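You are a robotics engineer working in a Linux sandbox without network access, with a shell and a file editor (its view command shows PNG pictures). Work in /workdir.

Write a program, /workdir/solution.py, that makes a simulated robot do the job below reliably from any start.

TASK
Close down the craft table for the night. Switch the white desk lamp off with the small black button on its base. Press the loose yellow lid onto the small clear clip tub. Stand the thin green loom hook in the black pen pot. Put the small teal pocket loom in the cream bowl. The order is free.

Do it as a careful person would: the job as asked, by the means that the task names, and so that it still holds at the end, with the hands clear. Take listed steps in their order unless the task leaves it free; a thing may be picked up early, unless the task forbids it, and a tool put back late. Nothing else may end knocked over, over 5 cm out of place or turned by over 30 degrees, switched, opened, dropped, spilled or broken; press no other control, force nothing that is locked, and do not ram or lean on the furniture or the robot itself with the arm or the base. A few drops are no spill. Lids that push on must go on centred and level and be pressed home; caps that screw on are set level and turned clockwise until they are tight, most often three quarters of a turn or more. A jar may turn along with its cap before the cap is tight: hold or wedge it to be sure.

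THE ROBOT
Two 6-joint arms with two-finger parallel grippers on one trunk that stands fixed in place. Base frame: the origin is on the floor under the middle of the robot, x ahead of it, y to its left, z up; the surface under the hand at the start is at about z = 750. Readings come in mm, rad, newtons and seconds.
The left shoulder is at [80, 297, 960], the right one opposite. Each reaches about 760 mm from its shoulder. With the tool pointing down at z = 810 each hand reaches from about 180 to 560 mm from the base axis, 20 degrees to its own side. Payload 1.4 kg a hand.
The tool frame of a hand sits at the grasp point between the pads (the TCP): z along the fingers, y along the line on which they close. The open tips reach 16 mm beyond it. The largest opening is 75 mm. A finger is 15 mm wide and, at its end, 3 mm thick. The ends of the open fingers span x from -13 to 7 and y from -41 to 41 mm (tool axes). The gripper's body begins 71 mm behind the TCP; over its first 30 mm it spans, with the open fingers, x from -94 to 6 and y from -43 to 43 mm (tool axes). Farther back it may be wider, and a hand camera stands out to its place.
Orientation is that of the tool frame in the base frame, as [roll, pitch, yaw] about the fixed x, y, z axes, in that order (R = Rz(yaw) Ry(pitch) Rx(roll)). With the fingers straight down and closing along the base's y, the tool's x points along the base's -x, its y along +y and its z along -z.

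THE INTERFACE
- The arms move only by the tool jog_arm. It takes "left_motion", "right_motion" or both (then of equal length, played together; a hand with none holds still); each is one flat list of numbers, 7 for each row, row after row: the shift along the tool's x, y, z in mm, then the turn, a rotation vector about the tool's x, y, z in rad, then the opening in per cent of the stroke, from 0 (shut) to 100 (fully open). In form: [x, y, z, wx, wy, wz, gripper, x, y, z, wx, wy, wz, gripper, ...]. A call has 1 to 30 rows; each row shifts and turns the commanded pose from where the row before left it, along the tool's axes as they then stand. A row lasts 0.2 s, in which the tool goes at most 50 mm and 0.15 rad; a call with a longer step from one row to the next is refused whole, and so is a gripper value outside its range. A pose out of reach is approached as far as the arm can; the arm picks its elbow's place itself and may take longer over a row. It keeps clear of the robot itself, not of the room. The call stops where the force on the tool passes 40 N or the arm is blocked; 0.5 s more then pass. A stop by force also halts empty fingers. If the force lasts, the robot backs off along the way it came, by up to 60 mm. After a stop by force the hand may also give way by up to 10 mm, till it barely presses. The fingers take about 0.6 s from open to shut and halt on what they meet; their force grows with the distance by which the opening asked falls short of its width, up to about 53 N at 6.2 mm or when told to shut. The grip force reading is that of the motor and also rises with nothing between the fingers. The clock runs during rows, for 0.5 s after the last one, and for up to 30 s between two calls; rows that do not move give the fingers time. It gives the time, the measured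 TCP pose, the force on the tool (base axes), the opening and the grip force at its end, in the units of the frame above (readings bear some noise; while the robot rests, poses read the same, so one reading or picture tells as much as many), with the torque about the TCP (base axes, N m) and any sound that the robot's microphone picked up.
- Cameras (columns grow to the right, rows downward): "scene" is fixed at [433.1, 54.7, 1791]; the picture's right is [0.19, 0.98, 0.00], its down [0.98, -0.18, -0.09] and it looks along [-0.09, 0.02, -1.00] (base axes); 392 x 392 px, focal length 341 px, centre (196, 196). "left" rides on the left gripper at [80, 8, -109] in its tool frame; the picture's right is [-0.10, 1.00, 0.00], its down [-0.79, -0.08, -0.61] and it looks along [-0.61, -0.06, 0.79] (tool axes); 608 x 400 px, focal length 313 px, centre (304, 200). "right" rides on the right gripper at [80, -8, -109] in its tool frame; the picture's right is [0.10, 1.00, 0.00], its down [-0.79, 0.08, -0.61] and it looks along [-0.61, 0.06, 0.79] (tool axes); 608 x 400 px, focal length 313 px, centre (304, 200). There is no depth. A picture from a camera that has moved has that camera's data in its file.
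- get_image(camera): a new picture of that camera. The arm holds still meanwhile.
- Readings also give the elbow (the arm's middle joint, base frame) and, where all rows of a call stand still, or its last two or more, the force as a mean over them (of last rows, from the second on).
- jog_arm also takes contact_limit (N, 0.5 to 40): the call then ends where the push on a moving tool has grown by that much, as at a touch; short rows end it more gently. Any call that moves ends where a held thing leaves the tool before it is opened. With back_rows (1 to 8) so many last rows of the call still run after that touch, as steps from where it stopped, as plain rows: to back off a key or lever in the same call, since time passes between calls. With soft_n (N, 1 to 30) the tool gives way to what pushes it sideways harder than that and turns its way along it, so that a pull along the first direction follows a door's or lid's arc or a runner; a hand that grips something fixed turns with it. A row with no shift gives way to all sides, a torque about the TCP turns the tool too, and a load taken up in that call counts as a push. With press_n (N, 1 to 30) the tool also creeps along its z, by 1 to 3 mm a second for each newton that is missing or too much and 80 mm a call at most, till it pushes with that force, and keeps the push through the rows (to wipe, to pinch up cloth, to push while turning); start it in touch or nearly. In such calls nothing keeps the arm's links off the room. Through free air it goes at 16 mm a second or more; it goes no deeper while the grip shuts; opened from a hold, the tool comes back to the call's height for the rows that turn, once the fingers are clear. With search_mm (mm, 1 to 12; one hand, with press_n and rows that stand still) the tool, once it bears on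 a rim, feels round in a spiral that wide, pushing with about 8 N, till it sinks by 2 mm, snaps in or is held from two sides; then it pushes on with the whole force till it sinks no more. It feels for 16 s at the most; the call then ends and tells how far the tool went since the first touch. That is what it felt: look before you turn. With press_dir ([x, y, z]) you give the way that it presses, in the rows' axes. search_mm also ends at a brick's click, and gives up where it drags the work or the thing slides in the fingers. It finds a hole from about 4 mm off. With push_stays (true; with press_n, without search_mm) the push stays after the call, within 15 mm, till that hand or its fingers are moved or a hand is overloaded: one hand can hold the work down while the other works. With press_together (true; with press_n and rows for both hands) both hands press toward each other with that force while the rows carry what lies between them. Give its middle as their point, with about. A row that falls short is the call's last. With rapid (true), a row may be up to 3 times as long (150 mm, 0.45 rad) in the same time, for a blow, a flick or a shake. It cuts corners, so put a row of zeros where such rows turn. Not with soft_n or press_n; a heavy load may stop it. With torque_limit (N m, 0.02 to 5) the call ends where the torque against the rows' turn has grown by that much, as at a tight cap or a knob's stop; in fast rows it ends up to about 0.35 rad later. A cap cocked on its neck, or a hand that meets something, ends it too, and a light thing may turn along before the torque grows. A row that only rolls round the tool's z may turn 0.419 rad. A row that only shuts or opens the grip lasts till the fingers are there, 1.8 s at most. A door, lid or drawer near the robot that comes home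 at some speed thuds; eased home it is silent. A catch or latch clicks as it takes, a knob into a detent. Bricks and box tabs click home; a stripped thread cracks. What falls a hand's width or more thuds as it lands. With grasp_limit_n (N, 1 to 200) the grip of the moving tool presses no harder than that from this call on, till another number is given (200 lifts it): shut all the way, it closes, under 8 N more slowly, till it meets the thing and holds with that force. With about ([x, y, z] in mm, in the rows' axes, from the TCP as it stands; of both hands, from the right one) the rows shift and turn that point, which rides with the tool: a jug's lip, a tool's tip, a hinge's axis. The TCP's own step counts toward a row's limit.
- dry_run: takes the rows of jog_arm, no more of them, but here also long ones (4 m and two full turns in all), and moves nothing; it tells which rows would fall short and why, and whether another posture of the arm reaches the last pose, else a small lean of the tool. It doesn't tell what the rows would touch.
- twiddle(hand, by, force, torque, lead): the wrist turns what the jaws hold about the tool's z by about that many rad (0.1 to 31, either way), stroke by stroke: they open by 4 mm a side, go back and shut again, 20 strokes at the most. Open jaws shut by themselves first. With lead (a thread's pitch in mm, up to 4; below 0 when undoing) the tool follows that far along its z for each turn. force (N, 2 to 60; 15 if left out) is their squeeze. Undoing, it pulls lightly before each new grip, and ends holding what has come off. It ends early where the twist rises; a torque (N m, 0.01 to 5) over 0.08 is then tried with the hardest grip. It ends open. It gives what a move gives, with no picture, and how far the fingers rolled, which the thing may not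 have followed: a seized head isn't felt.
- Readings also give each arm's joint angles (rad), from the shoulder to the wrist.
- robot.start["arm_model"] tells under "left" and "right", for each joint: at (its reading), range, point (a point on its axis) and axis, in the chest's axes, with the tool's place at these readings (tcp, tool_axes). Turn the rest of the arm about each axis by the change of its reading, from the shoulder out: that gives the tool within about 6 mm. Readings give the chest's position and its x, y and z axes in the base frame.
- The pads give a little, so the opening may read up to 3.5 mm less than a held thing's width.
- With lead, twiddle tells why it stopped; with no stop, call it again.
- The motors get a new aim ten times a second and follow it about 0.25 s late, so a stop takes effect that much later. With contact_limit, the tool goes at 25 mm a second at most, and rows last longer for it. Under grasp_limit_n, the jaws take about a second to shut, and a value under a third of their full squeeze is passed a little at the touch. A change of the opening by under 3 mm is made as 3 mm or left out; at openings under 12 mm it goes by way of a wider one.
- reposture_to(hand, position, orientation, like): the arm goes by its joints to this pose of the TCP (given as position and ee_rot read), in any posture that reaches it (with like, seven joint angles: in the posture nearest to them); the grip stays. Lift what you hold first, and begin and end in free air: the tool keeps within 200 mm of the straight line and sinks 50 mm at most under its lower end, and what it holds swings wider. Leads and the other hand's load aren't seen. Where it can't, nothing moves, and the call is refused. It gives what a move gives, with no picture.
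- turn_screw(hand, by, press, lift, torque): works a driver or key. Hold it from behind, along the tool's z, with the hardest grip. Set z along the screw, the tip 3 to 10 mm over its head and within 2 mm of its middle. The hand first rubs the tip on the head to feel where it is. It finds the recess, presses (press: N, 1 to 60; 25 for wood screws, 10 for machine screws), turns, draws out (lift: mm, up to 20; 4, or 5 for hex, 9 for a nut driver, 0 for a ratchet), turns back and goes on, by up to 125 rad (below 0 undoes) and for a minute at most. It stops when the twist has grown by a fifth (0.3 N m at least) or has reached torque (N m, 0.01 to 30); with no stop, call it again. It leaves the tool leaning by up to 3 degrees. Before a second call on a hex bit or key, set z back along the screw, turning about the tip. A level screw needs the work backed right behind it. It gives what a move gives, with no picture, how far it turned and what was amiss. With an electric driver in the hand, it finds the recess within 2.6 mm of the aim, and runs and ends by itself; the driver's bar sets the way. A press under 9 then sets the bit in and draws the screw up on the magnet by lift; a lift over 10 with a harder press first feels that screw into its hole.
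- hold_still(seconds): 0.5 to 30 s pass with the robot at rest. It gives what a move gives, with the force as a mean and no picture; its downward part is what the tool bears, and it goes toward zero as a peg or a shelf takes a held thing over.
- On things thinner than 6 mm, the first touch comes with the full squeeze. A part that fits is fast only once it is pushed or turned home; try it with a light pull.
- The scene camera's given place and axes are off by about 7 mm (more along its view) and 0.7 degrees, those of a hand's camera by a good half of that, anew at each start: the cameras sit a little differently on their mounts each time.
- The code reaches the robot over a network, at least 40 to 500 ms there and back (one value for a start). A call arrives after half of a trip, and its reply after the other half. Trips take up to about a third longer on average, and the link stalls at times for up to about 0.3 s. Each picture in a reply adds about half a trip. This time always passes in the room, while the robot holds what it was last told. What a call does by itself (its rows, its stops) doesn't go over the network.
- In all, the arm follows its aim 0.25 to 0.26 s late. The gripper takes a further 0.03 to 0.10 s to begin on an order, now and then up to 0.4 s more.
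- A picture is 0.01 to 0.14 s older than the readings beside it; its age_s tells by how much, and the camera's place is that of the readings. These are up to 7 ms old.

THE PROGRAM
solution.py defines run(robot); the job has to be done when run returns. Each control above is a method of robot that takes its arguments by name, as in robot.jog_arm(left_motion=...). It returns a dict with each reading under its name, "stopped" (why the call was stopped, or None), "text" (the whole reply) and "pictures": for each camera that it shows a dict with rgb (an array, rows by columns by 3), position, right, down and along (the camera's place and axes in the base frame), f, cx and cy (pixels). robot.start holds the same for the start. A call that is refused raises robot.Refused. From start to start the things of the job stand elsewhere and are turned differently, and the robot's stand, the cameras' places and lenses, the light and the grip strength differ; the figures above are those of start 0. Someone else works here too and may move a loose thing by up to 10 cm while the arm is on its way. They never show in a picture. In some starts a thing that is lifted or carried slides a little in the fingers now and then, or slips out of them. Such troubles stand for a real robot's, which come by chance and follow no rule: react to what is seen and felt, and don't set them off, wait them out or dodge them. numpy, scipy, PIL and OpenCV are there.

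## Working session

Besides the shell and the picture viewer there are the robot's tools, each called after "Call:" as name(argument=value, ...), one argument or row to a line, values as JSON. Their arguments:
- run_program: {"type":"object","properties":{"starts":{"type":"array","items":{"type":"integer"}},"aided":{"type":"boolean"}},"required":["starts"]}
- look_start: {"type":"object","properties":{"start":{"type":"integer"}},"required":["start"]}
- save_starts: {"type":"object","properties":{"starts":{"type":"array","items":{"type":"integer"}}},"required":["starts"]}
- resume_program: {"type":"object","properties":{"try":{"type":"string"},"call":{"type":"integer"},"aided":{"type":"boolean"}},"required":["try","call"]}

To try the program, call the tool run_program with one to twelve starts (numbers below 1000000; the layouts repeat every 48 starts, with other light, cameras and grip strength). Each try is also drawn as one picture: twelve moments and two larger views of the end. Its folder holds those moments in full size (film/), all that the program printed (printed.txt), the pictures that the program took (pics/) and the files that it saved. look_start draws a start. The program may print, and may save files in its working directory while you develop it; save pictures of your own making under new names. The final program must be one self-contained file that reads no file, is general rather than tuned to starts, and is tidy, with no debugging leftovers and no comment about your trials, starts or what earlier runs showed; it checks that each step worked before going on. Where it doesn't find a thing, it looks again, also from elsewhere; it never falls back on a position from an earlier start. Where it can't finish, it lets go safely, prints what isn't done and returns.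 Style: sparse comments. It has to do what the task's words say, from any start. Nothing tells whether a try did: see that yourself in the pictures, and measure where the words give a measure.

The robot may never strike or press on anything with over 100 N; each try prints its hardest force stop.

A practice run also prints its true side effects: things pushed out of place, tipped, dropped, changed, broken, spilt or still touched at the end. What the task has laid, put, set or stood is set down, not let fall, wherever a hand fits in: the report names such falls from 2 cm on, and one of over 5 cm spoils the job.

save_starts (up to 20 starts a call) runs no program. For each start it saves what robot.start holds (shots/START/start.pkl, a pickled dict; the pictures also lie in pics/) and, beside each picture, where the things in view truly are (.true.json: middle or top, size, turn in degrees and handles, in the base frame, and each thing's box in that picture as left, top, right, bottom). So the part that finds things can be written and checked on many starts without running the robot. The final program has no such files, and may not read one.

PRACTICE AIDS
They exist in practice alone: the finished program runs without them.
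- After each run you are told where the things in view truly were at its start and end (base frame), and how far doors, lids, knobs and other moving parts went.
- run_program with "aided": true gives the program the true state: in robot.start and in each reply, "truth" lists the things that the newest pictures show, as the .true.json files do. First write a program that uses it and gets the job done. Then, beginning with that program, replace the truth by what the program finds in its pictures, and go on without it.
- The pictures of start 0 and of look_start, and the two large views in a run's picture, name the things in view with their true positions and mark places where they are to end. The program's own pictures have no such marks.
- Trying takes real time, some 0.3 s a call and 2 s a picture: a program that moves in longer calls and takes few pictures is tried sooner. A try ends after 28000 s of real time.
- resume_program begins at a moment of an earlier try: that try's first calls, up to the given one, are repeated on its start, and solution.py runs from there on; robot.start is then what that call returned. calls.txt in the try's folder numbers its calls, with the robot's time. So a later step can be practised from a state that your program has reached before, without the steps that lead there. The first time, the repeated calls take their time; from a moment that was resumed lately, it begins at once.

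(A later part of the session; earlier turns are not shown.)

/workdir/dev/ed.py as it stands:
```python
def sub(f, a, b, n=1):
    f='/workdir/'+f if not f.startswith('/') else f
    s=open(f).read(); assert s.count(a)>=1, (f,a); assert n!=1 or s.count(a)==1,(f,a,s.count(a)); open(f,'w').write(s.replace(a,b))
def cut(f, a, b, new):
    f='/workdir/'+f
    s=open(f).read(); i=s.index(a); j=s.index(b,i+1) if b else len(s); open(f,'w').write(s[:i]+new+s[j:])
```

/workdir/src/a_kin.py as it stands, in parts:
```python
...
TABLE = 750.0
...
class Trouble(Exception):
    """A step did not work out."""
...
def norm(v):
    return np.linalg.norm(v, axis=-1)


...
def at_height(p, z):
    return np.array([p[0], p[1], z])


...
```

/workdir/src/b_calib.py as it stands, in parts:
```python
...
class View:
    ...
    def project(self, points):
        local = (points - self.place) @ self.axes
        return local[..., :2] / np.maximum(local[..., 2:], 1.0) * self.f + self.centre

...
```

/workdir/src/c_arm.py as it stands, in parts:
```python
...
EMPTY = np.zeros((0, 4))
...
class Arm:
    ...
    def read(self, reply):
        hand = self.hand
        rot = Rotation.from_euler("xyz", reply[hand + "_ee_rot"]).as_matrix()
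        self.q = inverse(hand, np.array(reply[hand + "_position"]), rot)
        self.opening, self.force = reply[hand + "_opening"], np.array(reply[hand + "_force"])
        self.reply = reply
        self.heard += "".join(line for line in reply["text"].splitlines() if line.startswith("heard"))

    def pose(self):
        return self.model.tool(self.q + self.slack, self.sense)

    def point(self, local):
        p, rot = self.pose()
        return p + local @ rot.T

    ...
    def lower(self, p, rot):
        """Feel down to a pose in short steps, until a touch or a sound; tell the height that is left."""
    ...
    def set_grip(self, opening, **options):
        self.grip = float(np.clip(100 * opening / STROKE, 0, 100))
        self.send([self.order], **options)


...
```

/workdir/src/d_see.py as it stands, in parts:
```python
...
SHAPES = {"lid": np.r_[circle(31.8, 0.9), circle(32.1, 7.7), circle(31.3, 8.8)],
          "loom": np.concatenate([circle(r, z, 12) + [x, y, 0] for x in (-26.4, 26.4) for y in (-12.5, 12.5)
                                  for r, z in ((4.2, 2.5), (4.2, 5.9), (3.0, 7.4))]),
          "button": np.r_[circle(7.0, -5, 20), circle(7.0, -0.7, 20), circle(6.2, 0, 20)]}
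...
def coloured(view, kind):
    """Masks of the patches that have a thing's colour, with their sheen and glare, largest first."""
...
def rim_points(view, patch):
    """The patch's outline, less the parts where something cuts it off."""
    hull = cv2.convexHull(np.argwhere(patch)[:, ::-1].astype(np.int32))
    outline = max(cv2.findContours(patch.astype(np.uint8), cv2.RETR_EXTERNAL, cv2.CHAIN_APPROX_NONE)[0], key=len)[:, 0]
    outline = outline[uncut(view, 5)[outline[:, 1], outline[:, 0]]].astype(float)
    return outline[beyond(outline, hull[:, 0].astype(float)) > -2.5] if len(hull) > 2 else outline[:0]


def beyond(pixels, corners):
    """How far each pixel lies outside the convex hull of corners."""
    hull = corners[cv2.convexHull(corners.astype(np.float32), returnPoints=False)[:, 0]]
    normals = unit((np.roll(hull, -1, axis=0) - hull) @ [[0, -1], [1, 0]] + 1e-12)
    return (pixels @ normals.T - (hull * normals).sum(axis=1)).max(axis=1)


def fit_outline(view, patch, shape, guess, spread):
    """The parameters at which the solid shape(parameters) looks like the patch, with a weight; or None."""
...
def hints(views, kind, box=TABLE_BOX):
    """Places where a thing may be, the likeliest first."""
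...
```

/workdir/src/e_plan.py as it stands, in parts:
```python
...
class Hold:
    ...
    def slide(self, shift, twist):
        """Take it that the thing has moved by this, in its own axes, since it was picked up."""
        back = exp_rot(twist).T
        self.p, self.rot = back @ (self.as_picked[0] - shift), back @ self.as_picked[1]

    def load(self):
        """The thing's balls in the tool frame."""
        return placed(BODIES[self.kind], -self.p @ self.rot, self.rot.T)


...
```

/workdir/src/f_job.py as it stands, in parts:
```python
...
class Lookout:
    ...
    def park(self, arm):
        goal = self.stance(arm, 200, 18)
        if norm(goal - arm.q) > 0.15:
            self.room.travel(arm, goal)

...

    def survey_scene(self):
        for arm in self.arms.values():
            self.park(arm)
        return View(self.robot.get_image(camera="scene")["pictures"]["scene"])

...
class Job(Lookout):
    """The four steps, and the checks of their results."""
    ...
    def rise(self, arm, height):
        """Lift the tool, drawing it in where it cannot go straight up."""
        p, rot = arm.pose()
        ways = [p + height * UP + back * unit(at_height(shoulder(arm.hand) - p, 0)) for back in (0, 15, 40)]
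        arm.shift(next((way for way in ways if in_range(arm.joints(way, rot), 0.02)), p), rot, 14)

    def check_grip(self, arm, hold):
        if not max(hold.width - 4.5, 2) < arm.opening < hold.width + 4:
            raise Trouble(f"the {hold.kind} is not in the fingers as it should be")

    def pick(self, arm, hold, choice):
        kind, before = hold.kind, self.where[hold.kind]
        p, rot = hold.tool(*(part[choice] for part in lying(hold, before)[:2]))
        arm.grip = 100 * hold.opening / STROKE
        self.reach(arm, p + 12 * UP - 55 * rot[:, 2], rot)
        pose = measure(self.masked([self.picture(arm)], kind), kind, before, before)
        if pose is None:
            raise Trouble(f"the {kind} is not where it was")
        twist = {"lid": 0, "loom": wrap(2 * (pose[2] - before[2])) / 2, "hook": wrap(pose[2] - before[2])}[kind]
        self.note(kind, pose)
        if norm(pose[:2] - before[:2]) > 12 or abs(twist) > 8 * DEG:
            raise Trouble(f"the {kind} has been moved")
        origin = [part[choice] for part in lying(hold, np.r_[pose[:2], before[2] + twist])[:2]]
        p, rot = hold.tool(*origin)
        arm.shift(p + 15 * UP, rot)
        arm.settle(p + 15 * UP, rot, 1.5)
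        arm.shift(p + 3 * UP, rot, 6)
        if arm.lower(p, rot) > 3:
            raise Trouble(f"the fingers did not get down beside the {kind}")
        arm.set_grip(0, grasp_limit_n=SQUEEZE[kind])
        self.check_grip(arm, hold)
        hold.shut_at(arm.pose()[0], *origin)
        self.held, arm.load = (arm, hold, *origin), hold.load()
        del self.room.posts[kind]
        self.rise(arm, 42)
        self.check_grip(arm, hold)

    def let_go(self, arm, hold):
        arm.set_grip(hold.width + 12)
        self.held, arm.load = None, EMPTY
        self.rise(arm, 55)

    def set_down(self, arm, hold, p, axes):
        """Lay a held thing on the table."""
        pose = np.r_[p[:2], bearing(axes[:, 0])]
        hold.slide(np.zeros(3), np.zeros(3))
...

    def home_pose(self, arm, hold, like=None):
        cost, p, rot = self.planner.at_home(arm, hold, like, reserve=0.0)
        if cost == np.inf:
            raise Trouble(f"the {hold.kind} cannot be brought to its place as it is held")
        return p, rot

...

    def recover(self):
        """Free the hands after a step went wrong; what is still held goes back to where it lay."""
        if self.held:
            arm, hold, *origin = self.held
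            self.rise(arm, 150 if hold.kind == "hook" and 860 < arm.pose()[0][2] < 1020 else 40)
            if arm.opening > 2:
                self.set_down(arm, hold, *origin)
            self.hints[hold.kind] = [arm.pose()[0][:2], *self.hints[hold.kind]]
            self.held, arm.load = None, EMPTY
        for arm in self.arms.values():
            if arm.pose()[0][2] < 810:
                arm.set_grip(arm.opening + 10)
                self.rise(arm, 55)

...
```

```bash
cd /workdir; python - <<'E'
exec(open('/workdir/dev/ed.py').read())
cut('src/f_job.py','        self.check_grip(arm, hold)\n        (p, rot), before','    def home_pose','''        self.check_grip(arm, hold)
        (p, rot), before = hold.as_picked, hold.p
        closing, expected = np.abs(rot[:, 1]), view.project(arm.point((SHAPES[hold.kind] - hold.p) @ hold.rot))
        for patch in coloured(view, hold.kind):
            apart = np.abs(beyond(rim_points(view, patch), expected))
            if len(apart) > 20 and np.percentile(apart, 60) < (4 if hold.kind == "lid" else 7):
                return 0.0
            fit = fit_outline(view, patch, shape, np.zeros(6), np.r_[8 - 7 * closing, 0.01 + 0.15 * closing])
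            if fit:
                hold.slide(fit[0][:3], fit[0][3:])
                arm.load = hold.load()
                return norm(hold.p - before)
        raise Trouble(f"the {hold.kind} sits badly in the fingers")

''')
cut('src/f_job.py','    def recover(self):',None,'''    def put_back(self):
        """Lay a held thing where it lay before; if it has slipped out, note where to look for it."""
        arm, hold, *origin = self.held
        self.rise(arm, 150 if hold.kind == "hook" and 860 < arm.pose()[0][2] < 1020 else 40)
        if arm.opening > 2:
            self.set_down(arm, hold, *origin)
        else:
            self.hints[hold.kind] = [arm.pose()[0][:2], *self.hints[hold.kind]]
            self.held, arm.load = None, EMPTY

    def put_down_here(self):
        """Feel down to whatever is below a held thing, and leave it there."""
        arm, hold, *_ = self.held
        p, rot = arm.pose()
        heights = [np.inf, p[2]]
        while heights[-1] < heights[-2] - 20:
            arm.lower(at_height(p, TABLE + hold.p[2]), rot)
            heights.append(arm.pose()[0][2])
        self.hints[hold.kind] = [p[:2]]
        self.let_go(arm, hold)

    def draw_back(self):
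        for arm in self.arms.values():
            if arm.pose()[0][2] < 810:
                arm.set_grip(arm.opening + 10)
                self.rise(arm, 55)

    def recover(self):
        """Free the hands after a step went wrong."""
        for way in self.put_back, self.put_back, self.put_back, self.put_down_here:
            if self.held:
                guarded(way)
        if not self.held:
            guarded(self.draw_back)

    def attempt(self, step, check):
        if self.held:
            return False
        if guarded(step) is False:
            self.recover()
        return guarded(check)


def guarded(action):
    """An action's result, or False if it goes wrong."""
    try:
        return action()
    except (Trouble, ValueError, LookupError, cv2.error) as trouble:
        print(f"Setback: {trouble}.")
        return False


def run(robot):
    job = Job(robot)
    steps = {"the lamp is not off": (job.switch_off, job.lamp_is_off),
             "the lid is not on the tub": (job.close_tub, job.tub_is_closed),
             "the loom is not in the bowl": (job.stow_loom, job.loom_is_stowed),
             "the hook is not in the pot": (job.stand_hook, job.hook_is_in_pot)}
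    if any(guarded(job.begin) is not False for _ in range(3)):
        for _ in range(2):
            for name, (step, check) in list(steps.items()):
                if any(job.attempt(step, check) for _ in range(3)):
                    del steps[name]
    any(guarded(job.park_both) is not False for _ in range(3))
    print("Not done: " + "; ".join(steps) if steps else "All done.")
''')
sub('src/f_job.py','''    def survey_scene(self):
        for arm in self.arms.values():
            self.park(arm)
''','''    def park_both(self):
        for arm in self.arms.values():
            self.park(arm)

    def survey_scene(self):
        self.park_both()
''')
E
sed -n '/^class Survey/,$p' src/b_calib.py; sed -n '/^def spot_hook/,/^def dark_spot/p;/^def hints/,$p' src/d_see.py
```

```text
class Survey:
    """All hand pictures, tied together by the table's grain, and the arm models that fit them."""

    SLACK = 0.1 * DEG
    BOX = np.array([140, -700, 900, 700])

    def __init__(self, start):
        self.models = {hand: ArmModel(hand, start) for hand in HANDS}
        self.views, self.ties = [], []
        self.grid = np.array([[x, y, TABLE] for x in range(150, 900, 20) for y in range(-690, 700, 20)])

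    def footprint(self, view):
        return view.sees(self.grid) & ((self.grid - view.place) @ view.axes[:, 2] < 480)

    def add(self, view):
        view.cover = self.footprint(view)
        self.views.append(view)
        if self.tie(len(self.views) - 1):
            self.adjust()

    def tie(self, i):
        view = self.views[i]
        if view.cover.sum() < 12:
            return False
        seen = self.grid[view.cover, :2]
        box = np.r_[seen.min(axis=0) - 70, seen.max(axis=0) + 70]
        own, found = view.grain(box), False
        done = {a + b - i for a, b, _, _ in self.ties if i in (a, b)} | {i}
        for hand, wanted in ((view.hand, 4), (OTHER[view.hand], 2)):
            shared = [((v.cover & view.cover).sum(), j) for j, v in enumerate(self.views)
                      if v.hand == hand and j not in done]
            known = sum({self.views[a].hand, self.views[b].hand} == {hand, view.hand} for a, b, _, _ in self.ties)
            for cells, j in sorted(shared, reverse=True)[:wanted]:
                other = self.views[j]
                pairs = match_grain(own, other.grain(box), 14 if known > 8 else 48) if cells >= 12 else None
                if pairs is not None:
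                    a, b = (np.c_[pairs[:, k:k + 2] + box[:2], np.full(len(pairs), TABLE)] for k in (0, 2))
                    self.ties.append((i, j, view.local_rays(view.project(a)), other.local_rays(other.project(b))))
                    view.ties, other.ties, found = view.ties + 1, other.ties + 1, True
        return found

    def retie(self):
        """Match everything anew, now that the pictures are nearly in place."""
        for i, view in enumerate(self.views):
            view.cover = self.footprint(view)
            kept = [tie for tie in self.ties if tie[0] != i]
            for _, j, _, _ in (tie for tie in self.ties if tie[0] == i):
                view.ties, self.views[j].ties = view.ties - 1, self.views[j].ties - 1
            self.ties = kept
            self.tie(i)
        self.adjust()

    def find_fingers(self, hand):
        """Pin the camera to the open fingers, which stand still in all its pictures."""
        model, views = self.models[hand], [v for v in self.views if v.hand == hand]
        gray = np.percentile([v.rgb.mean(axis=2) for v in views], 60, axis=0).astype(np.float32)
        place, axes = model.eye()
        model.tips = []
        for tip in FINGER_TIP * [1, -1, 1], FINGER_TIP:
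            local = (tip - place) @ axes
            pixel = find_tip(gray, local[:2] / local[2] * views[0].f + views[0].centre)
            if pixel is not None:
                model.tips.append((tip, views[0].local_rays(pixel)))

    def place_views(self):
        """Set the camera poses; give their derivatives by model terms and joint slack."""
        terms = len(ArmModel.SIGMA)
        slope = np.zeros((6 * len(self.views), 2 * terms + 6 * len(self.views)))
        nudge = 1e-3 * np.r_[np.zeros((1, terms + 6)), np.diag(np.r_[ArmModel.SIGMA, [self.SLACK] * 6])]
        for i, view in enumerate(self.views):
            model, first = self.models[view.hand], HANDS.index(view.hand) * terms
            place, axes = model.camera(view.q + view.slack + nudge[:, terms:], view.sense, model.theta + nudge[:, :terms])
            view.place, view.axes = place[0], axes[0]
            change = 1e3 * np.hstack([place[1:] - place[0], log_rot(axes[1:] @ axes[0].T)]).T
            slope[6 * i:6 * i + 6, first:first + terms] = change[:, :terms]
            slope[6 * i:6 * i + 6, 2 * terms + 6 * i:2 * terms + 6 * i + 6] = change[:, terms:]
        return slope

    def tie_terms(self, i, j, rays_a, rays_b):
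        """Misfit of matched rays on the table and its derivative by both camera poses."""
        spots, slopes, heights = [], [], []
        for view, rays in (self.views[i], rays_a), (self.views[j], rays_b):
            rays, height = rays @ view.axes.T, view.place[2] - TABLE
            arm = rays * (-height / rays[:, 2:])
            drop = np.eye(3)[:2] - (arm[:, :2] / arm[:, 2:])[:, :, None] * UP
            spots.append(view.place[:2] + arm[:, :2])
            slopes.append(np.concatenate([drop, np.cross(arm[:, None], drop)], axis=2))
            heights.append(height)
        misfit, slope = spots[0] - spots[1], np.concatenate([slopes[0], -slopes[1]], axis=2)
        slope[:, :, [2, 8]] -= misfit[:, :, None] / sum(heights)
        sigma = 0.0014 * sum(heights)
        return misfit / sigma, slope / sigma

    def adjust(self):
        terms, models = len(ArmModel.SIGMA), [self.models[hand] for hand in HANDS]
        for sweep in range(8):
            slope = self.place_views()
            normal, pull = np.zeros((len(slope),) * 2), np.zeros(len(slope))
            for i, j, rays_a, rays_b in self.ties:
                misfit, change = self.tie_terms(i, j, rays_a, rays_b)
                weight = 1 / (1 + (misfit ** 2).sum(axis=1) / (1 + 100 * 0.3 ** sweep))
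                rows = np.r_[6 * i:6 * i + 6, 6 * j:6 * j + 6]
                weighted = (change * weight[:, None, None]).reshape(-1, 12).T
                normal[np.ix_(rows, rows)] += weighted @ change.reshape(-1, 12)
                pull[rows] += weighted @ misfit.ravel()
            state = np.concatenate([(m.theta - m.USUAL) / m.SIGMA for m in models]
                                   + [v.slack / self.SLACK for v in self.views])
            normal, pull = slope.T @ normal @ slope + np.eye(len(state)), slope.T @ pull + state
            for k, model in enumerate(models):
                misfit = model.tip_misfit(model.theta + 1e-3 * np.r_[np.zeros((1, terms)), np.diag(model.SIGMA)])
                change, own = 1e3 * (misfit[1:] - misfit[0]), slice(k * terms, (k + 1) * terms)
                normal[own, own] += change @ change.T
                pull[own] += change @ misfit[0]
            step = np.linalg.solve(normal, pull)
            for k, model in enumerate(models):
                model.theta = model.theta - step[k * terms:(k + 1) * terms] * model.SIGMA
            for view, part in zip(self.views, step[2 * terms:].reshape(-1, 6)):
                view.slack = view.slack - part * self.SLACK
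        self.place_views()

def spot_hook(view, near=None):
    """Sightings (x, y, heading, weight) of the hook's butt; its last known pose helps where only a part shows."""
    for ends, cut in rods(view, (TABLE + HOOK_RADIUS) * UP, UP):
        length = norm(ends[1] - ends[0])
        if cut.any() or length < HOOK_LENGTH - 28:
            if near is None:
                continue
            if (ends[1] - ends[0]) @ heading(near[2]) < 0:
                ends, cut = ends[::-1], cut[::-1]
            way, known = unit(ends[1] - ends[0]), at_height(near, ends[0, 2])
            if cut[0] or norm(ends[0] - known) > 10:
                ends[0] += way * min((known - ends[0]) @ way, 0)
            if norm(ends[0] - known) > 10 or way @ heading(near[2]) < 0.98:
                continue
        yield [*ends[0, :2], bearing(ends[1] - ends[0]), (length * view.f / norm(ends[0] - view.place)) ** 2]


def consensus(sightings, period):
    """The mean of the best attested group of sightings, as (x, y, heading)."""
    if not sightings:
        return None
    sightings = np.array(sightings)
    close = cdist(sightings[:, :2], sightings[:, :2]) < 12
    group = sightings[close[(close @ sightings[:, 3] ** 0.25).argmax()]]
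    mean = np.sum(group[:, 3] * np.exp(2j * np.pi * group[:, 2] / period))
    return np.r_[np.average(group[:, :2], axis=0, weights=group[:, 3]), np.angle(mean) * period / (2 * np.pi)]


def correlate(image, kernel):
    return cv2.filter2D(image.astype(np.float32), -1, kernel.astype(np.float32), borderType=cv2.BORDER_CONSTANT)


def mean_map(views, feature, box, step, z):
    """Top view of a feature of the pictures, averaged over those that see each place."""
    total, weight = 0, 0
    for view in views:
        flat, valid, depth = view.from_above(feature(view).astype(np.float32), box, step, z)
        valid &= depth < 600
        total, weight = total + flat * valid, weight + valid
    return total / (weight + 0.3)


def ring_map(views, kind, box, step):
    """For each place in the box, how well a bright ring of the thing's size shows around it (1 at best)."""
    radius, z, _ = RIMS[kind]
    span = np.arange(-int(radius / step) - 4, int(radius / step) + 5)
    x, y = np.meshgrid(span, span)
    band = np.exp(-0.5 * ((np.hypot(x, y) - radius / step) / 0.8) ** 2)
    band, double = band / band.sum(), 2 * np.arctan2(y, x)
    total, weight = 0, 0
    for view in views:
        width = np.clip((view.place[2] - z) / view.f * 1.1, 0.7 * step, 3)
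        flat, valid, depth = view.from_above(np.log(blur(view.rgb.mean(axis=2), 0.5) + 15), box, step, z)
        flat = blur(flat, width / step)
        xx, xy, yy = (cv2.Sobel(flat, -1, i, 2 - i) * (width / step) ** 2 / 4 for i in (2, 1, 0))
        valid = cv2.erode((valid & (depth < 620)).astype(np.uint8), np.ones((5, 5), np.uint8))
        strength = valid / (np.sqrt(xx ** 2 + 2 * xy ** 2 + yy ** 2) + 0.004)
        score = -(correlate(0.25 * (xx + yy) * strength, band)
                  + correlate(0.75 * (xx - yy) * strength, band * np.cos(double))
                  + correlate(1.5 * xy * strength, band * np.sin(double)))
        trust = (300 / np.maximum(depth, 150)) ** 2
        total, weight = total + trust * score, weight + trust * correlate(valid, band)
    return total / (weight + 0.35) * np.clip(1 - 2 * blur(mean_map(views, gaudy, box, step, z), 10 / step), 0, 1) ** (kind == "tub")


def peaks(image, box, step, count, apart):
    """The highest tops of a top view, as (x, y, height)."""
    rest, found = image[1:-1, 1:-1].copy(), []
    for _ in range(count):
        j, i = np.array(np.unravel_index(rest.argmax(), rest.shape)) + 1
        shift = np.clip([vertex(*image[j, i - 1:i + 2]), vertex(*image[j - 1:j + 2, i])], -1, 1)
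        found.append(np.r_[box[:2] + step * (shift + [i, j]), image[j, i]])
        cv2.circle(rest, (int(i - 1), int(j - 1)), int(apart / step), -9, -1)
    return found


def around(p, reach):
    return np.r_[p[:2] - reach, p[:2] + reach]


def measure_ring(views, kind, near):
    box, step = around(near, RIMS[kind][0] + 40), RIMS[kind][0] / 56
    x, y, score = peaks(ring_map(views, kind, box, step), box, step, 1, 5)[0]
    return np.array([x, y, 0.0]) if score > RIMS[kind][2] else None


def measure_pot(views, near):
    """The pot's middle, the red cap of its marker and the erasers of its two pencils, as x, y in a row."""
    box = around(near, 85)
    cap = peaks(blur(mean_map(views, reddish, box, 1, MARKER_TOP - 2), 5), box, 1, 1, 5)[0]
    tips = peaks(blur(mean_map(views, reddish, box, 1, PENCIL_TOP - 4), 2.5), box, 1, 12, 10)
    score, a, b = max(((a[2] * b[2] * np.exp(-((norm(a[:2] - b[:2]) - PENCILS_APART) / 14) ** 2
                                              - ((norm((a + b)[:2] / 2 - cap[:2]) - 16) / 12) ** 2), a, b)
                       for a, b in itertools.combinations(tips, 2)), key=lambda pair: pair[0])
    return np.r_[(a + b)[:2] / 2, cap[:2], a[:2], b[:2]] if cap[2] > 0.5 and score > 0.15 else None


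def dark_spot(view):
def hints(views, kind, box=TABLE_BOX):
    """Places where a thing may be, the likeliest first."""
    step, first = 1.5, []
    if kind in HUES:
        pose = measure(views, kind, None)
        first = [] if pose is None else [middle(kind, pose)]
        image, least = blur(mean_map(views, lambda view: hued(view, kind) > 80, box, step, TABLE + 6), 12), 0.03
    elif kind == "pot":
        image = blur(mean_map(views, reddish, box, step, MARKER_TOP - 2), 3) * blur(mean_map(views, darkish, box, step, 800), 10)
        least = 0.15
    else:
        image, least = ring_map(views, kind, box, step), 0.45 * RIMS[kind][2]
    return first + [top[:2] for top in peaks(image, box, step, 3, 50) if top[2] > least]
```

```bash
cd /workdir && ls && cat build.sh && wc -l src/* && ./build.sh dev && python -c "import ast;ast.parse(open('solution.py').read());print('ok')" && ls runs 2>/dev/null | tail -5
```

```text
build.sh
dev
pics
runs
shots
solution.py
src
start0
#!/bin/sh
# build.sh [dev]: concatenate the parts into solution.py
cd /workdir
cat src/a_*.py src/b_*.py src/c_*.py src/d_*.py src/e_*.py src/f_*.py > solution.py
[ "$1" = dev ] && cat dev/wrap.py >> solution.py
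[ -n "$2" ] && cat "$2" >> solution.py
python -m py_compile solution.py && rm -rf __pycache__
  144 src/a_kin.py
  321 src/b_calib.py
  283 src/c_arm.py
  296 src/d_see.py
  190 src/e_plan.py
  505 src/f_job.py
 1739 total
ok
027_start16
027_start31
027_start35
027_start7
028_start7
```

```bash
cd /workdir && cat src/f_job.py
```

```text
# ---------------------------------------------------------------- the job

# Poses for a sweep over the table: distance from the shoulder, swing, tilt, lean and roll in degrees.
SWEEP = [(200, -5, -6, 0, 0), (250, -8, 8, 12, 35), (330, -5, 32, 0, -20), (370, -35, 35, -12, 0),
         (330, -38, 12, 12, -35), (270, -42, -3, 0, 35), (290, -62, 3, -10, 0)]
# Height and distance for a close look; radius and top as an obstacle.
THINGS = {"pot": (860, 250, 41, 897), "lamp": (765, 300, 86, 772), "bowl": (780, 270, 53, 788),
          "tub": (775, 200, 33, 782), "lid": (755, 220, 34, 761), "loom": (755, 220, 36, 774),
          "hook": (753, 310, 5, 757)}
SQUEEZE = {"lid": 26, "loom": 28, "hook": 200}


class Lookout:
    """Takes the pictures and keeps track of where the things are."""

    def __init__(self, robot):
        self.robot, self.survey = robot, Survey(robot.start)
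        self.arms = {hand: Arm(robot, hand, self.survey.models[hand]) for hand in HANDS}
        self.room, self.where, self.hints = Room(self.arms), {}, {}
        self.overview, self.lit = [], None

    def stance(self, arm, radius, swing, tilt=0, lean=0, roll=0):
        swing, lean, roll = SIDE[arm.hand] * DEG * np.array([swing, lean, roll])
        p = at_height(shoulder(arm.hand) + radius * heading(swing), 985)
        return arm.joints(p, aim(swing, tilt * DEG) @ turn(0, lean) @ turn(2, roll))

    def park(self, arm):
        goal = self.stance(arm, 200, 18)
        if norm(goal - arm.q) > 0.15:
            self.room.travel(arm, goal)

    def go(self, arm, q):
        other = self.arms[OTHER[arm.hand]]
        if not len(other.load):
            self.park(other)
        self.room.travel(arm, q)

    def picture(self, arm, reply=None):
        reply = reply or self.robot.get_image(camera=arm.hand)
        view, other = View(reply["pictures"][arm.hand], arm.hand, arm.q, arm.sense), self.arms[OTHER[arm.hand]]
        view.place, view.axes = arm.model.camera(arm.q + arm.slack, arm.sense)
        for part in arm.outline():
            view.hide(part, 4)
        if len(other.load):
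            return view
        view.hide_balls(other.balls(other.q))
        self.survey.add(view)
        arm.slack = view.slack
        return view

    def sweep(self, offset=0):
        views = []
        for arm in self.arms.values():
            if len(self.arms[OTHER[arm.hand]].load):
                continue
            for radius, swing, *rest in SWEEP:
                q = self.stance(arm, radius, swing + offset, *rest)
                if self.room.clearance(arm, q[None], ["arm"])[0] > 10:
                    self.go(arm, q)
                    views.append(self.picture(arm))
        return views

    def park_both(self):
        for arm in self.arms.values():
            self.park(arm)

    def survey_scene(self):
        self.park_both()
        return View(self.robot.get_image(camera="scene")["pictures"]["scene"])

    def begin(self):
        views = [self.picture(arm, self.robot.start) for arm in self.arms.values()] + self.sweep()
        for hand in HANDS:
            self.survey.find_fingers(hand)
        self.survey.retie()
        self.overview, self.lit = views, self.survey_scene()
        for kind in THINGS:
            self.hints[kind] = hints(self.masked(views, kind), kind)
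            for near in self.hints[kind][:1]:
                pose = measure(self.masked(views, kind), kind, near)
                self.note(kind, np.r_[near, 0] if pose is None and kind in ("tub", "bowl", "lid", "loom") else pose)

    def masked(self, views, kind):
        """Copies of the pictures in which the pot's pens and a held thing don't count."""
        views = [copy.copy(view) for view in views]
        for view in views:
            view.free = view.free.copy()
            arm = self.arms[view.hand]
            if kind in HUES and "pot" in self.where:
                pot = np.r_[circle(42, TABLE, 12), circle(50, PENCIL_TOP + 3, 12)] + at_height(self.where["pot"], 0)
                if ((pot - view.place) @ view.axes[:, 2]).min() > 10:
                    view.hide(pot, 2)
            if len(arm.load):
                view.hide_balls(placed(arm.load, *arm.model.tool(view.q + view.slack, view.sense)))
        return views

    def note(self, kind, pose):
        if pose is None:
            return
        room, (_, _, radius, top) = self.room, THINGS[kind]
        self.where[kind], self.hints[kind] = pose, [middle(kind, pose), *self.hints.get(kind, [])[1:]]
        spots = [middle(kind, pose)]
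        if kind == "hook":
            spots = pose[:2] + np.arange(0, HOOK_LENGTH + 1, 16)[:, None] * heading(pose[2])[:2]
        room.posts[kind] = np.array([[*spot, radius, top] for spot in spots])
        room.boxes.pop("any " + kind, None)
        if kind == "pot":
            room.parts[kind], room.balls["pencils"] = pen_balls(pose), pencil_balls(pose)
            room.posts["pot wall"] = np.array([[*pose[:2], 42, 850]])
        elif kind == "bowl":
            room.parts[kind] = np.c_[np.r_[circle(50, 783, 40), circle(44, 772, 30)] + at_height(pose, 0), np.full(70, 4.0)]
        elif kind == "lamp":
            room.balls["shade"], room.posts["chest"] = lamp_balls(pose), chest_posts(pose)

    def look(self, kind, near, apart=(), further=1.0):
        """A picture of a place, by the arm that holds something or else by the one that sees it best."""
        def dislike(rays):
            slope = np.arccos(-rays[:, 2]) - 0.3 * bool(apart)
            return slope ** 2 + sum(3 * np.maximum(0, 0.55 - norm(rays - unit(target - view.place))) for view in apart)

        target = at_height(near, THINGS[kind][0])
        own = ["arm", kind, *["pot wall", "pencils"] * (kind == "pot")]
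        arms = [arm for arm in self.arms.values() if len(arm.load)] or self.arms.values()
        options = [(*self.room.vantage(arm, target, further * THINGS[kind][1], own, dislike), arm) for arm in arms]
        _, q, arm = min(options, key=lambda option: option[0] + norm(target - shoulder(option[2].hand)) / 1000)
        if q is None:
            return []
        arm.grip = arm.grip if len(arm.load) else 100.0
        self.go(arm, q)
        return [self.picture(arm)]

    def inspect(self, kind, near):
        views = self.look(kind, near) if kind == "pot" else []
        for _ in range(2):
            views += self.look(kind, near, views)
            pose = measure(self.masked(views, kind), kind, near) if views else None
            if pose is not None:
                self.hints[kind] = []
                self.note(kind, pose)
                return True
        return False

    def find(self, kind):
        """Fix a thing's place from close by. Where it is not there, search around it and then the whole table."""
        last = self.hints[kind][:1]
        for search in range(4):
            if search == 1 and last:
                if kind == "pot":
                    self.room.posts[kind] = np.array([[*last[0], 150, PENCIL_TOP]])
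                views = [view for angle in YAWS[::6] for view in self.look(kind, last[0] + 60 * heading(angle)[:2], (), 1.3)]
                self.hints[kind] = hints(self.masked(views, kind), kind, around(last[0], 200)) if views else []
            elif search:
                self.hints[kind] = hints(self.masked(self.sweep(24 - 10 * search), kind), kind)
            if any(self.inspect(kind, near) for near in self.hints[kind][:3]):
                return
        raise Trouble(f"the {kind} was not found")

    def free_spots(self, kind):
        """Middles of bare parts of the table with room for a thing, the nearest first."""
        box = np.array([170, -420, 640, 480])
        bare = np.any([view.grain(box)[1] for view in self.overview], axis=0)
        bare &= table_top(self.lit, box, [pose[:2] for pose in self.where.values()])
        bare = cv2.morphologyEx(bare.astype(np.uint8), cv2.MORPH_CLOSE, np.ones((21, 21), np.uint8))
        for x, y, radius, _ in np.concatenate([posts for name, posts in self.room.posts.items() if name != kind]):
            cv2.circle(bare, (int(x - box[0]), int(y - box[1])), int(radius) + 10, 0, -1)
        room = cv2.distanceTransform(np.pad(bare, 1), cv2.DIST_L2, 3)[1:-1:35, 1:-1:35]
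        spots = np.argwhere(room > (72 if kind == "hook" else 52))[:, ::-1] * 35 + box[:2]
        spots = spots[np.argsort(norm(spots - [380, 0]) + norm(spots - self.where[kind][:2]) / 2)][:24]
        return np.c_[spots, np.full(len(spots), TABLE)]


class Job(Lookout):
    """The four steps, and the checks of their results."""

    def __init__(self, robot):
        super().__init__(robot)
        self.planner = Planner(self.room, self.where)
        self.held, self.snapped = None, False

    def reach(self, arm, p, rot):
        q = arm.joints(p, rot)
        if not in_range(q):
            raise Trouble("a pose is out of reach")
        self.go(arm, q)

    def rise(self, arm, height):
        """Lift the tool, drawing it in where it cannot go straight up."""
        p, rot = arm.pose()
        ways = [p + height * UP + back * unit(at_height(shoulder(arm.hand) - p, 0)) for back in (0, 15, 40)]
        arm.shift(next((way for way in ways if in_range(arm.joints(way, rot), 0.02)), p), rot, 14)

    def check_grip(self, arm, hold):
        if not max(hold.width - 4.5, 2) < arm.opening < hold.width + 4:
            raise Trouble(f"the {hold.kind} is not in the fingers as it should be")

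    def pick(self, arm, hold, choice):
        kind, before = hold.kind, self.where[hold.kind]
        p, rot = hold.tool(*(part[choice] for part in lying(hold, before)[:2]))
        arm.grip = 100 * hold.opening / STROKE
        self.reach(arm, p + 12 * UP - 55 * rot[:, 2], rot)
        pose = measure(self.masked([self.picture(arm)], kind), kind, before, before)
        if pose is None:
            raise Trouble(f"the {kind} is not where it was")
        twist = {"lid": 0, "loom": wrap(2 * (pose[2] - before[2])) / 2, "hook": wrap(pose[2] - before[2])}[kind]
        self.note(kind, pose)
        if norm(pose[:2] - before[:2]) > 12 or abs(twist) > 8 * DEG:
            raise Trouble(f"the {kind} has been moved")
        origin = [part[choice] for part in lying(hold, np.r_[pose[:2], before[2] + twist])[:2]]
        p, rot = hold.tool(*origin)
        arm.shift(p + 15 * UP, rot)
        arm.settle(p + 15 * UP, rot, 1.5)
        arm.shift(p + 3 * UP, rot, 6)
        if arm.lower(p, rot) > 3:
            raise Trouble(f"the fingers did not get down beside the {kind}")
        arm.set_grip(0, grasp_limit_n=SQUEEZE[kind])
        self.check_grip(arm, hold)
        hold.shut_at(arm.pose()[0], *origin)
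        self.held, arm.load = (arm, hold, *origin), hold.load()
        del self.room.posts[kind]
        self.rise(arm, 42)
        self.check_grip(arm, hold)

    def let_go(self, arm, hold):
        arm.set_grip(hold.width + 12)
        self.held, arm.load = None, EMPTY
        self.rise(arm, 55)

    def set_down(self, arm, hold, p, axes):
        """Lay a held thing on the table."""
        pose = np.r_[p[:2], bearing(axes[:, 0])]
        hold.slide(np.zeros(3), np.zeros(3))
        p, rot = hold.tool(p, axes)
        self.reach(arm, p + 42 * UP, rot)
        arm.shift(p + 12 * UP, rot, 10)
        arm.lower(p, rot)
        self.let_go(arm, hold)
        self.note(hold.kind, pose)

    def fetch(self, kind):
        """Pick a thing up so that it can be put in its place, moving it on the table first if need be."""
        for moves in range(3):
            self.find(kind)
            arm, hold, choice, stop = self.planner.fetch(kind, self.free_spots(kind) if moves < 2 else None)
            self.pick(arm, hold, choice)
            if stop is None:
                break
            self.set_down(arm, hold, *stop)
        return arm, hold

    def see_hold(self, arm, hold, view):
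        """Correct the hold where the lid or the loom has slid between the fingers; tell by how much."""
        def shape(x):
            return arm.point((SHAPES[hold.kind] @ exp_rot(x[3:]).T + x[:3] - p) @ rot)

        self.check_grip(arm, hold)
        (p, rot), before = hold.as_picked, hold.p
        closing, expected = np.abs(rot[:, 1]), view.project(arm.point((SHAPES[hold.kind] - hold.p) @ hold.rot))
        for patch in coloured(view, hold.kind):
            apart = np.abs(beyond(rim_points(view, patch), expected))
            if len(apart) > 20 and np.percentile(apart, 60) < (4 if hold.kind == "lid" else 7):
                return 0.0
            fit = fit_outline(view, patch, shape, np.zeros(6), np.r_[8 - 7 * closing, 0.01 + 0.15 * closing])
            if fit:
                hold.slide(fit[0][:3], fit[0][3:])
                arm.load = hold.load()
                return norm(hold.p - before)
        raise Trouble(f"the {hold.kind} sits badly in the fingers")

    def home_pose(self, arm, hold, like=None):
        cost, p, rot = self.planner.at_home(arm, hold, like, reserve=0.0)
        if cost == np.inf:
            raise Trouble(f"the {hold.kind} cannot be brought to its place as it is held")
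        return p, rot

    def bring(self, arm, hold):
        """Carry the lid or the loom to where one picture shows both it and its place; give the tool's goal."""
        home = Planner.HOME[hold.kind]
        for _ in range(3):
            p, rot = self.home_pose(arm, hold)
            spots = p - np.array([[50, 0, 36], [42, 0, 75], [28, 0, 110], [0, 0, 100]])[int(home == "bowl"):] @ rot.T
            spots[:, 2] = np.maximum(spots[:, 2], p[2] + 36)
            clear = self.room.clearance(arm, arm.joints(spots, rot), ["arm"]) > 10
            self.reach(arm, spots[clear][0] if clear.any() else p + 45 * UP, rot)
            view, before = self.picture(arm), self.where[home]
            self.see_hold(arm, hold, view)
            pose = measure(self.masked([view], home), home, before)
            self.note(home, pose)
            if pose is None:
                self.find(home)
            elif norm(pose[:2] - before[:2]) < 10:
                return self.home_pose(arm, hold, rot)
        raise Trouble(f"the {home} cannot be made out")

    def close_tub(self):
        self.find("tub")
        arm, hold = self.fetch("lid")
        # The lid tends to hang a little farther out than reckoned. Where it lands on the rim, it is tried anew.
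        for offset, highest in (-1.2, 3.2), (-2.6, 3.2), (0.4, 3.2), (-1.2, 9), (-1.2, 9):
            p, rot = self.bring(arm, hold)
            arm.shift(p + 22 * UP, rot, 12)
            if self.see_hold(arm, hold, self.picture(arm)) > 1:
                p, rot = self.home_pose(arm, hold, rot)
            p = p + offset * unit(at_height(p - shoulder(arm.hand), 0))
            arm.shift(p + 11 * UP, rot, 5)
            arm.settle(p + 11 * UP, rot, 0.8)
            height = arm.lower(p - 4 * UP, rot) - 4
            self.check_grip(arm, hold)
            forces = (5, 9, 14, 19, 24, 29) if -3 < height < highest else ()
            if arm.press(-hold.p @ hold.rot, forces, "snap", LID_SEAT - 12):
                self.snapped = True
                return self.let_go(arm, hold)
            self.rise(arm, 30)
        raise Trouble("the lid did not snap on")

    def tub_is_closed(self):
        if not self.snapped:
            return False
        views = self.look("tub", self.where["tub"])
        pose = consensus([seen for view in views for seen in spot_flat(view, "lid", LID_SEAT)], np.pi)
        self.snapped = pose is not None
        self.note("tub", pose)
        return self.snapped

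    def stow_loom(self):
        self.find("bowl")
        arm, hold = self.fetch("loom")
        p, rot = self.bring(arm, hold)
        arm.shift(p + 40 * UP, rot)
        arm.shift(p + 10 * UP, rot, 8)
        if arm.lower(p - 2 * UP, rot) > 14:
            raise Trouble("the loom did not get down into the bowl")
        self.let_go(arm, hold)

    def loom_is_stowed(self):
        views = self.look("bowl", self.where["bowl"])
        bowl = measure(views, "bowl", self.where["bowl"]) if views else None
        for patch in coloured(views[0], "loom") if bowl is not None else []:
            spots = views[0].on_plane(np.argwhere(patch)[:, ::-1], BOWL_FLOOR + 8)
            if len(spots) > 300 and np.percentile(norm(spots[:, :2] - bowl[:2]), 98) < 52:
                return True
        return False

    def check_hook(self, arm, hold):
        """Let the other hand's camera see how the hook hangs; tell whether the pot is still below it."""
        other, (p, rot) = self.arms[OTHER[arm.hand]], arm.pose()
        _, q = self.room.vantage(other, at_height(self.where["pot"], 960), 380, ["pot", "pencils", "arm"],
                                 lambda rays: 3 * (1 - np.abs(rays @ rot[:, 1])))
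        if q is None:
            return True
        other.grip = 100.0
        self.room.travel(other, q)
        view = self.picture(other)
        self.park(other)
        axes = rot @ hold.as_picked[1].T
        pinch = np.array([hold.along, 0, HOOK_RADIUS])
        at = p + axes @ (pinch - hold.as_picked[0])
        for ends, _ in rods(view, p, rot[:, 1]):
            way = unit(ends[norm(ends - at).argmax()] - ends[norm(ends - at).argmin()]) @ axes
            if norm(ends - at).min() < 30 and abs(way[1]) < 0.2:
                twist = np.array([0, -np.arctan2(way[2], way[0]), 0])
                self.fit = np.degrees(twist), norm(ends - at)
                twist *= norm(twist) > 2.5 * DEG
                hold.slide(pinch - exp_rot(twist) @ pinch, twist)
                arm.load = hold.load()
        marks = np.c_[self.where["pot"][2:].reshape(3, 2), [MARKER_TOP - 3, PENCIL_TOP - 4, PENCIL_TOP - 4]]
        red = sample(cv2.dilate(reddish(view), np.ones((9, 9), np.uint8)), view.project(marks)) > 0.6
        return (red | ~view.sees(marks)).sum() >= 2

    def stand_hook(self):
        self.find("pot")
        arm, hold = self.fetch("hook")
        for _ in range(3):
            p, rot = self.home_pose(arm, hold)
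            self.reach(arm, p + 180 * UP if in_range(arm.joints(p + 180 * UP, rot)) else p + 145 * UP, rot)
            self.check_grip(arm, hold)
            if self.check_hook(arm, hold):
                break
            self.find("pot")
        p, rot = self.home_pose(arm, hold, rot)
        arm.shift(p + 145 * UP, rot)
        arm.settle(p + 145 * UP, rot, 1.8)
        self.check_grip(arm, hold)
        arm.shift(p + 12 * UP, rot, 10)
        if arm.lower(p, rot) > 25:
            raise Trouble("the hook did not get down into the pot")
        self.let_go(arm, hold)

    def hook_is_in_pot(self):
        pot, views = self.where["pot"], []
        for _ in range(3):
            views += self.look("pot", pot, views)
            for view in self.masked(views[-1:], "pot"):
                view.hide_balls(pencil_balls(pot, POT_FLOOR) + [0, 0, 0, 1])
                inside = np.r_[circle(36, 845, 16), circle(52, 885, 16)] + at_height(pot, 0)
                pixels = np.argwhere(hued(view, "hook") > 110)[:, ::-1]
                self.fit = (beyond(pixels, view.project(inside)) < 0).sum() if len(pixels) else 0
                if self.fit > 25:
                    return True
        return False

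    def switch_off(self):
        self.find("lamp")
        arm, p, rot, point = self.planner.poke(at_height(self.where["lamp"], BUTTON_TOP), ["lamp"])
        arm.grip = 0.0
        hover = p + 12 * UP - 55 * rot[:, 2]
        self.reach(arm, hover, rot)
        button = measure_button(self.picture(arm), self.where["lamp"])
        if button is None:
            raise Trouble("the lamp's button cannot be made out")
        # The soft wrist draws a steep fingertip back a little as it presses.
        outward = unit(at_height(rot[:, 2], 0))
        p = at_height(button, BUTTON_TOP) + np.interp(-rot[2, 2], (0.45, 0.6), (0, 2.5)) * outward - rot @ point
        arm.shift(p + 12 * UP, rot, 12)
        miss = np.zeros(3)
        for _ in range(3):
            arm.settle(p - 0.7 * miss + 10 * UP, rot, 1.5)
            arm.lower(p - 0.7 * miss + 1.5 * UP, rot)
            miss = at_height(arm.pose()[0] - p, 0)
            if arm.heard or norm(miss) < 3:
                break
        arm.press(point, 0.3 * 1.3 ** np.arange(14), "click", BUTTON_TOP - 8)
        # A finger that is drawn back over the button would drag the lamp along, so it lifts off forward.
        for _ in range(3):
            if arm.point(point)[2] < BUTTON_TOP + 6:
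                arm.shift(arm.pose()[0] + 14 * UP + 4 * outward, rot, 6)
        arm.shift(hover, rot)

    def lamp_is_off(self):
        """Whether the pool of light on the table has gone since the start."""
        view, pose = self.survey_scene(), self.where.get("lamp")
        if pose is None:
            return False
        ratio = (blur(view.rgb.mean(axis=2), 2) + 5) / (blur(self.lit.rgb.mean(axis=2), 2) + 5)
        pool = np.concatenate([circle(radius, TABLE) for radius in (40, 80, 120, 160)]) + [-180, 100, 0]
        pool = at_height(middle("lamp", pose), 0) + pool @ turn(2, pose[2]).T
        seen = sample(ratio, view.project(pool))[view.sees(pool)]
        self.fit = np.percentile(seen, [10, 25, 50, 75]), np.percentile(ratio, [5, 25, 50, 75]), len(seen)
        return len(seen) > 0 and np.percentile(seen, 25) < 0.85 * np.percentile(ratio, 75)

    def put_back(self):
        """Lay a held thing where it lay before; if it has slipped out, note where to look for it."""
        arm, hold, *origin = self.held
        self.rise(arm, 150 if hold.kind == "hook" and 860 < arm.pose()[0][2] < 1020 else 40)
        if arm.opening > 2:
            self.set_down(arm, hold, *origin)
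        else:
            self.hints[hold.kind] = [arm.pose()[0][:2], *self.hints[hold.kind]]
            self.held, arm.load = None, EMPTY

    def put_down_here(self):
        """Feel down to whatever is below a held thing, and leave it there."""
        arm, hold, *_ = self.held
        p, rot = arm.pose()
        heights = [np.inf, p[2]]
        while heights[-1] < heights[-2] - 20:
            arm.lower(at_height(p, TABLE + hold.p[2]), rot)
            heights.append(arm.pose()[0][2])
        self.hints[hold.kind] = [p[:2]]
        self.let_go(arm, hold)

    def draw_back(self):
        for arm in self.arms.values():
            if arm.pose()[0][2] < 810:
                arm.set_grip(arm.opening + 10)
                self.rise(arm, 55)

    def recover(self):
        """Free the hands after a step went wrong."""
        for way in self.put_back, self.put_back, self.put_back, self.put_down_here:
            if self.held:
                guarded(way)
        if not self.held:
            guarded(self.draw_back)

    def attempt(self, step, check):
        if self.held:
            return False
        if guarded(step) is False:
            self.recover()
        return guarded(check)


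def guarded(action):
    """An action's result, or False if it goes wrong."""
    try:
        return action()
    except (Trouble, ValueError, LookupError, cv2.error) as trouble:
        print(f"Setback: {trouble}.")
        return False


def run(robot):
    job = Job(robot)
    steps = {"the lamp is not off": (job.switch_off, job.lamp_is_off),
             "the lid is not on the tub": (job.close_tub, job.tub_is_closed),
             "the loom is not in the bowl": (job.stow_loom, job.loom_is_stowed),
             "the hook is not in the pot": (job.stand_hook, job.hook_is_in_pot)}
    if any(guarded(job.begin) is not False for _ in range(3)):
        for _ in range(2):
            for name, (step, check) in list(steps.items()):
                if any(job.attempt(step, check) for _ in range(3)):
                    del steps[name]
    any(guarded(job.park_both) is not False for _ in range(3))
    print("Not done: " + "; ".join(steps) if steps else "All done.")
```

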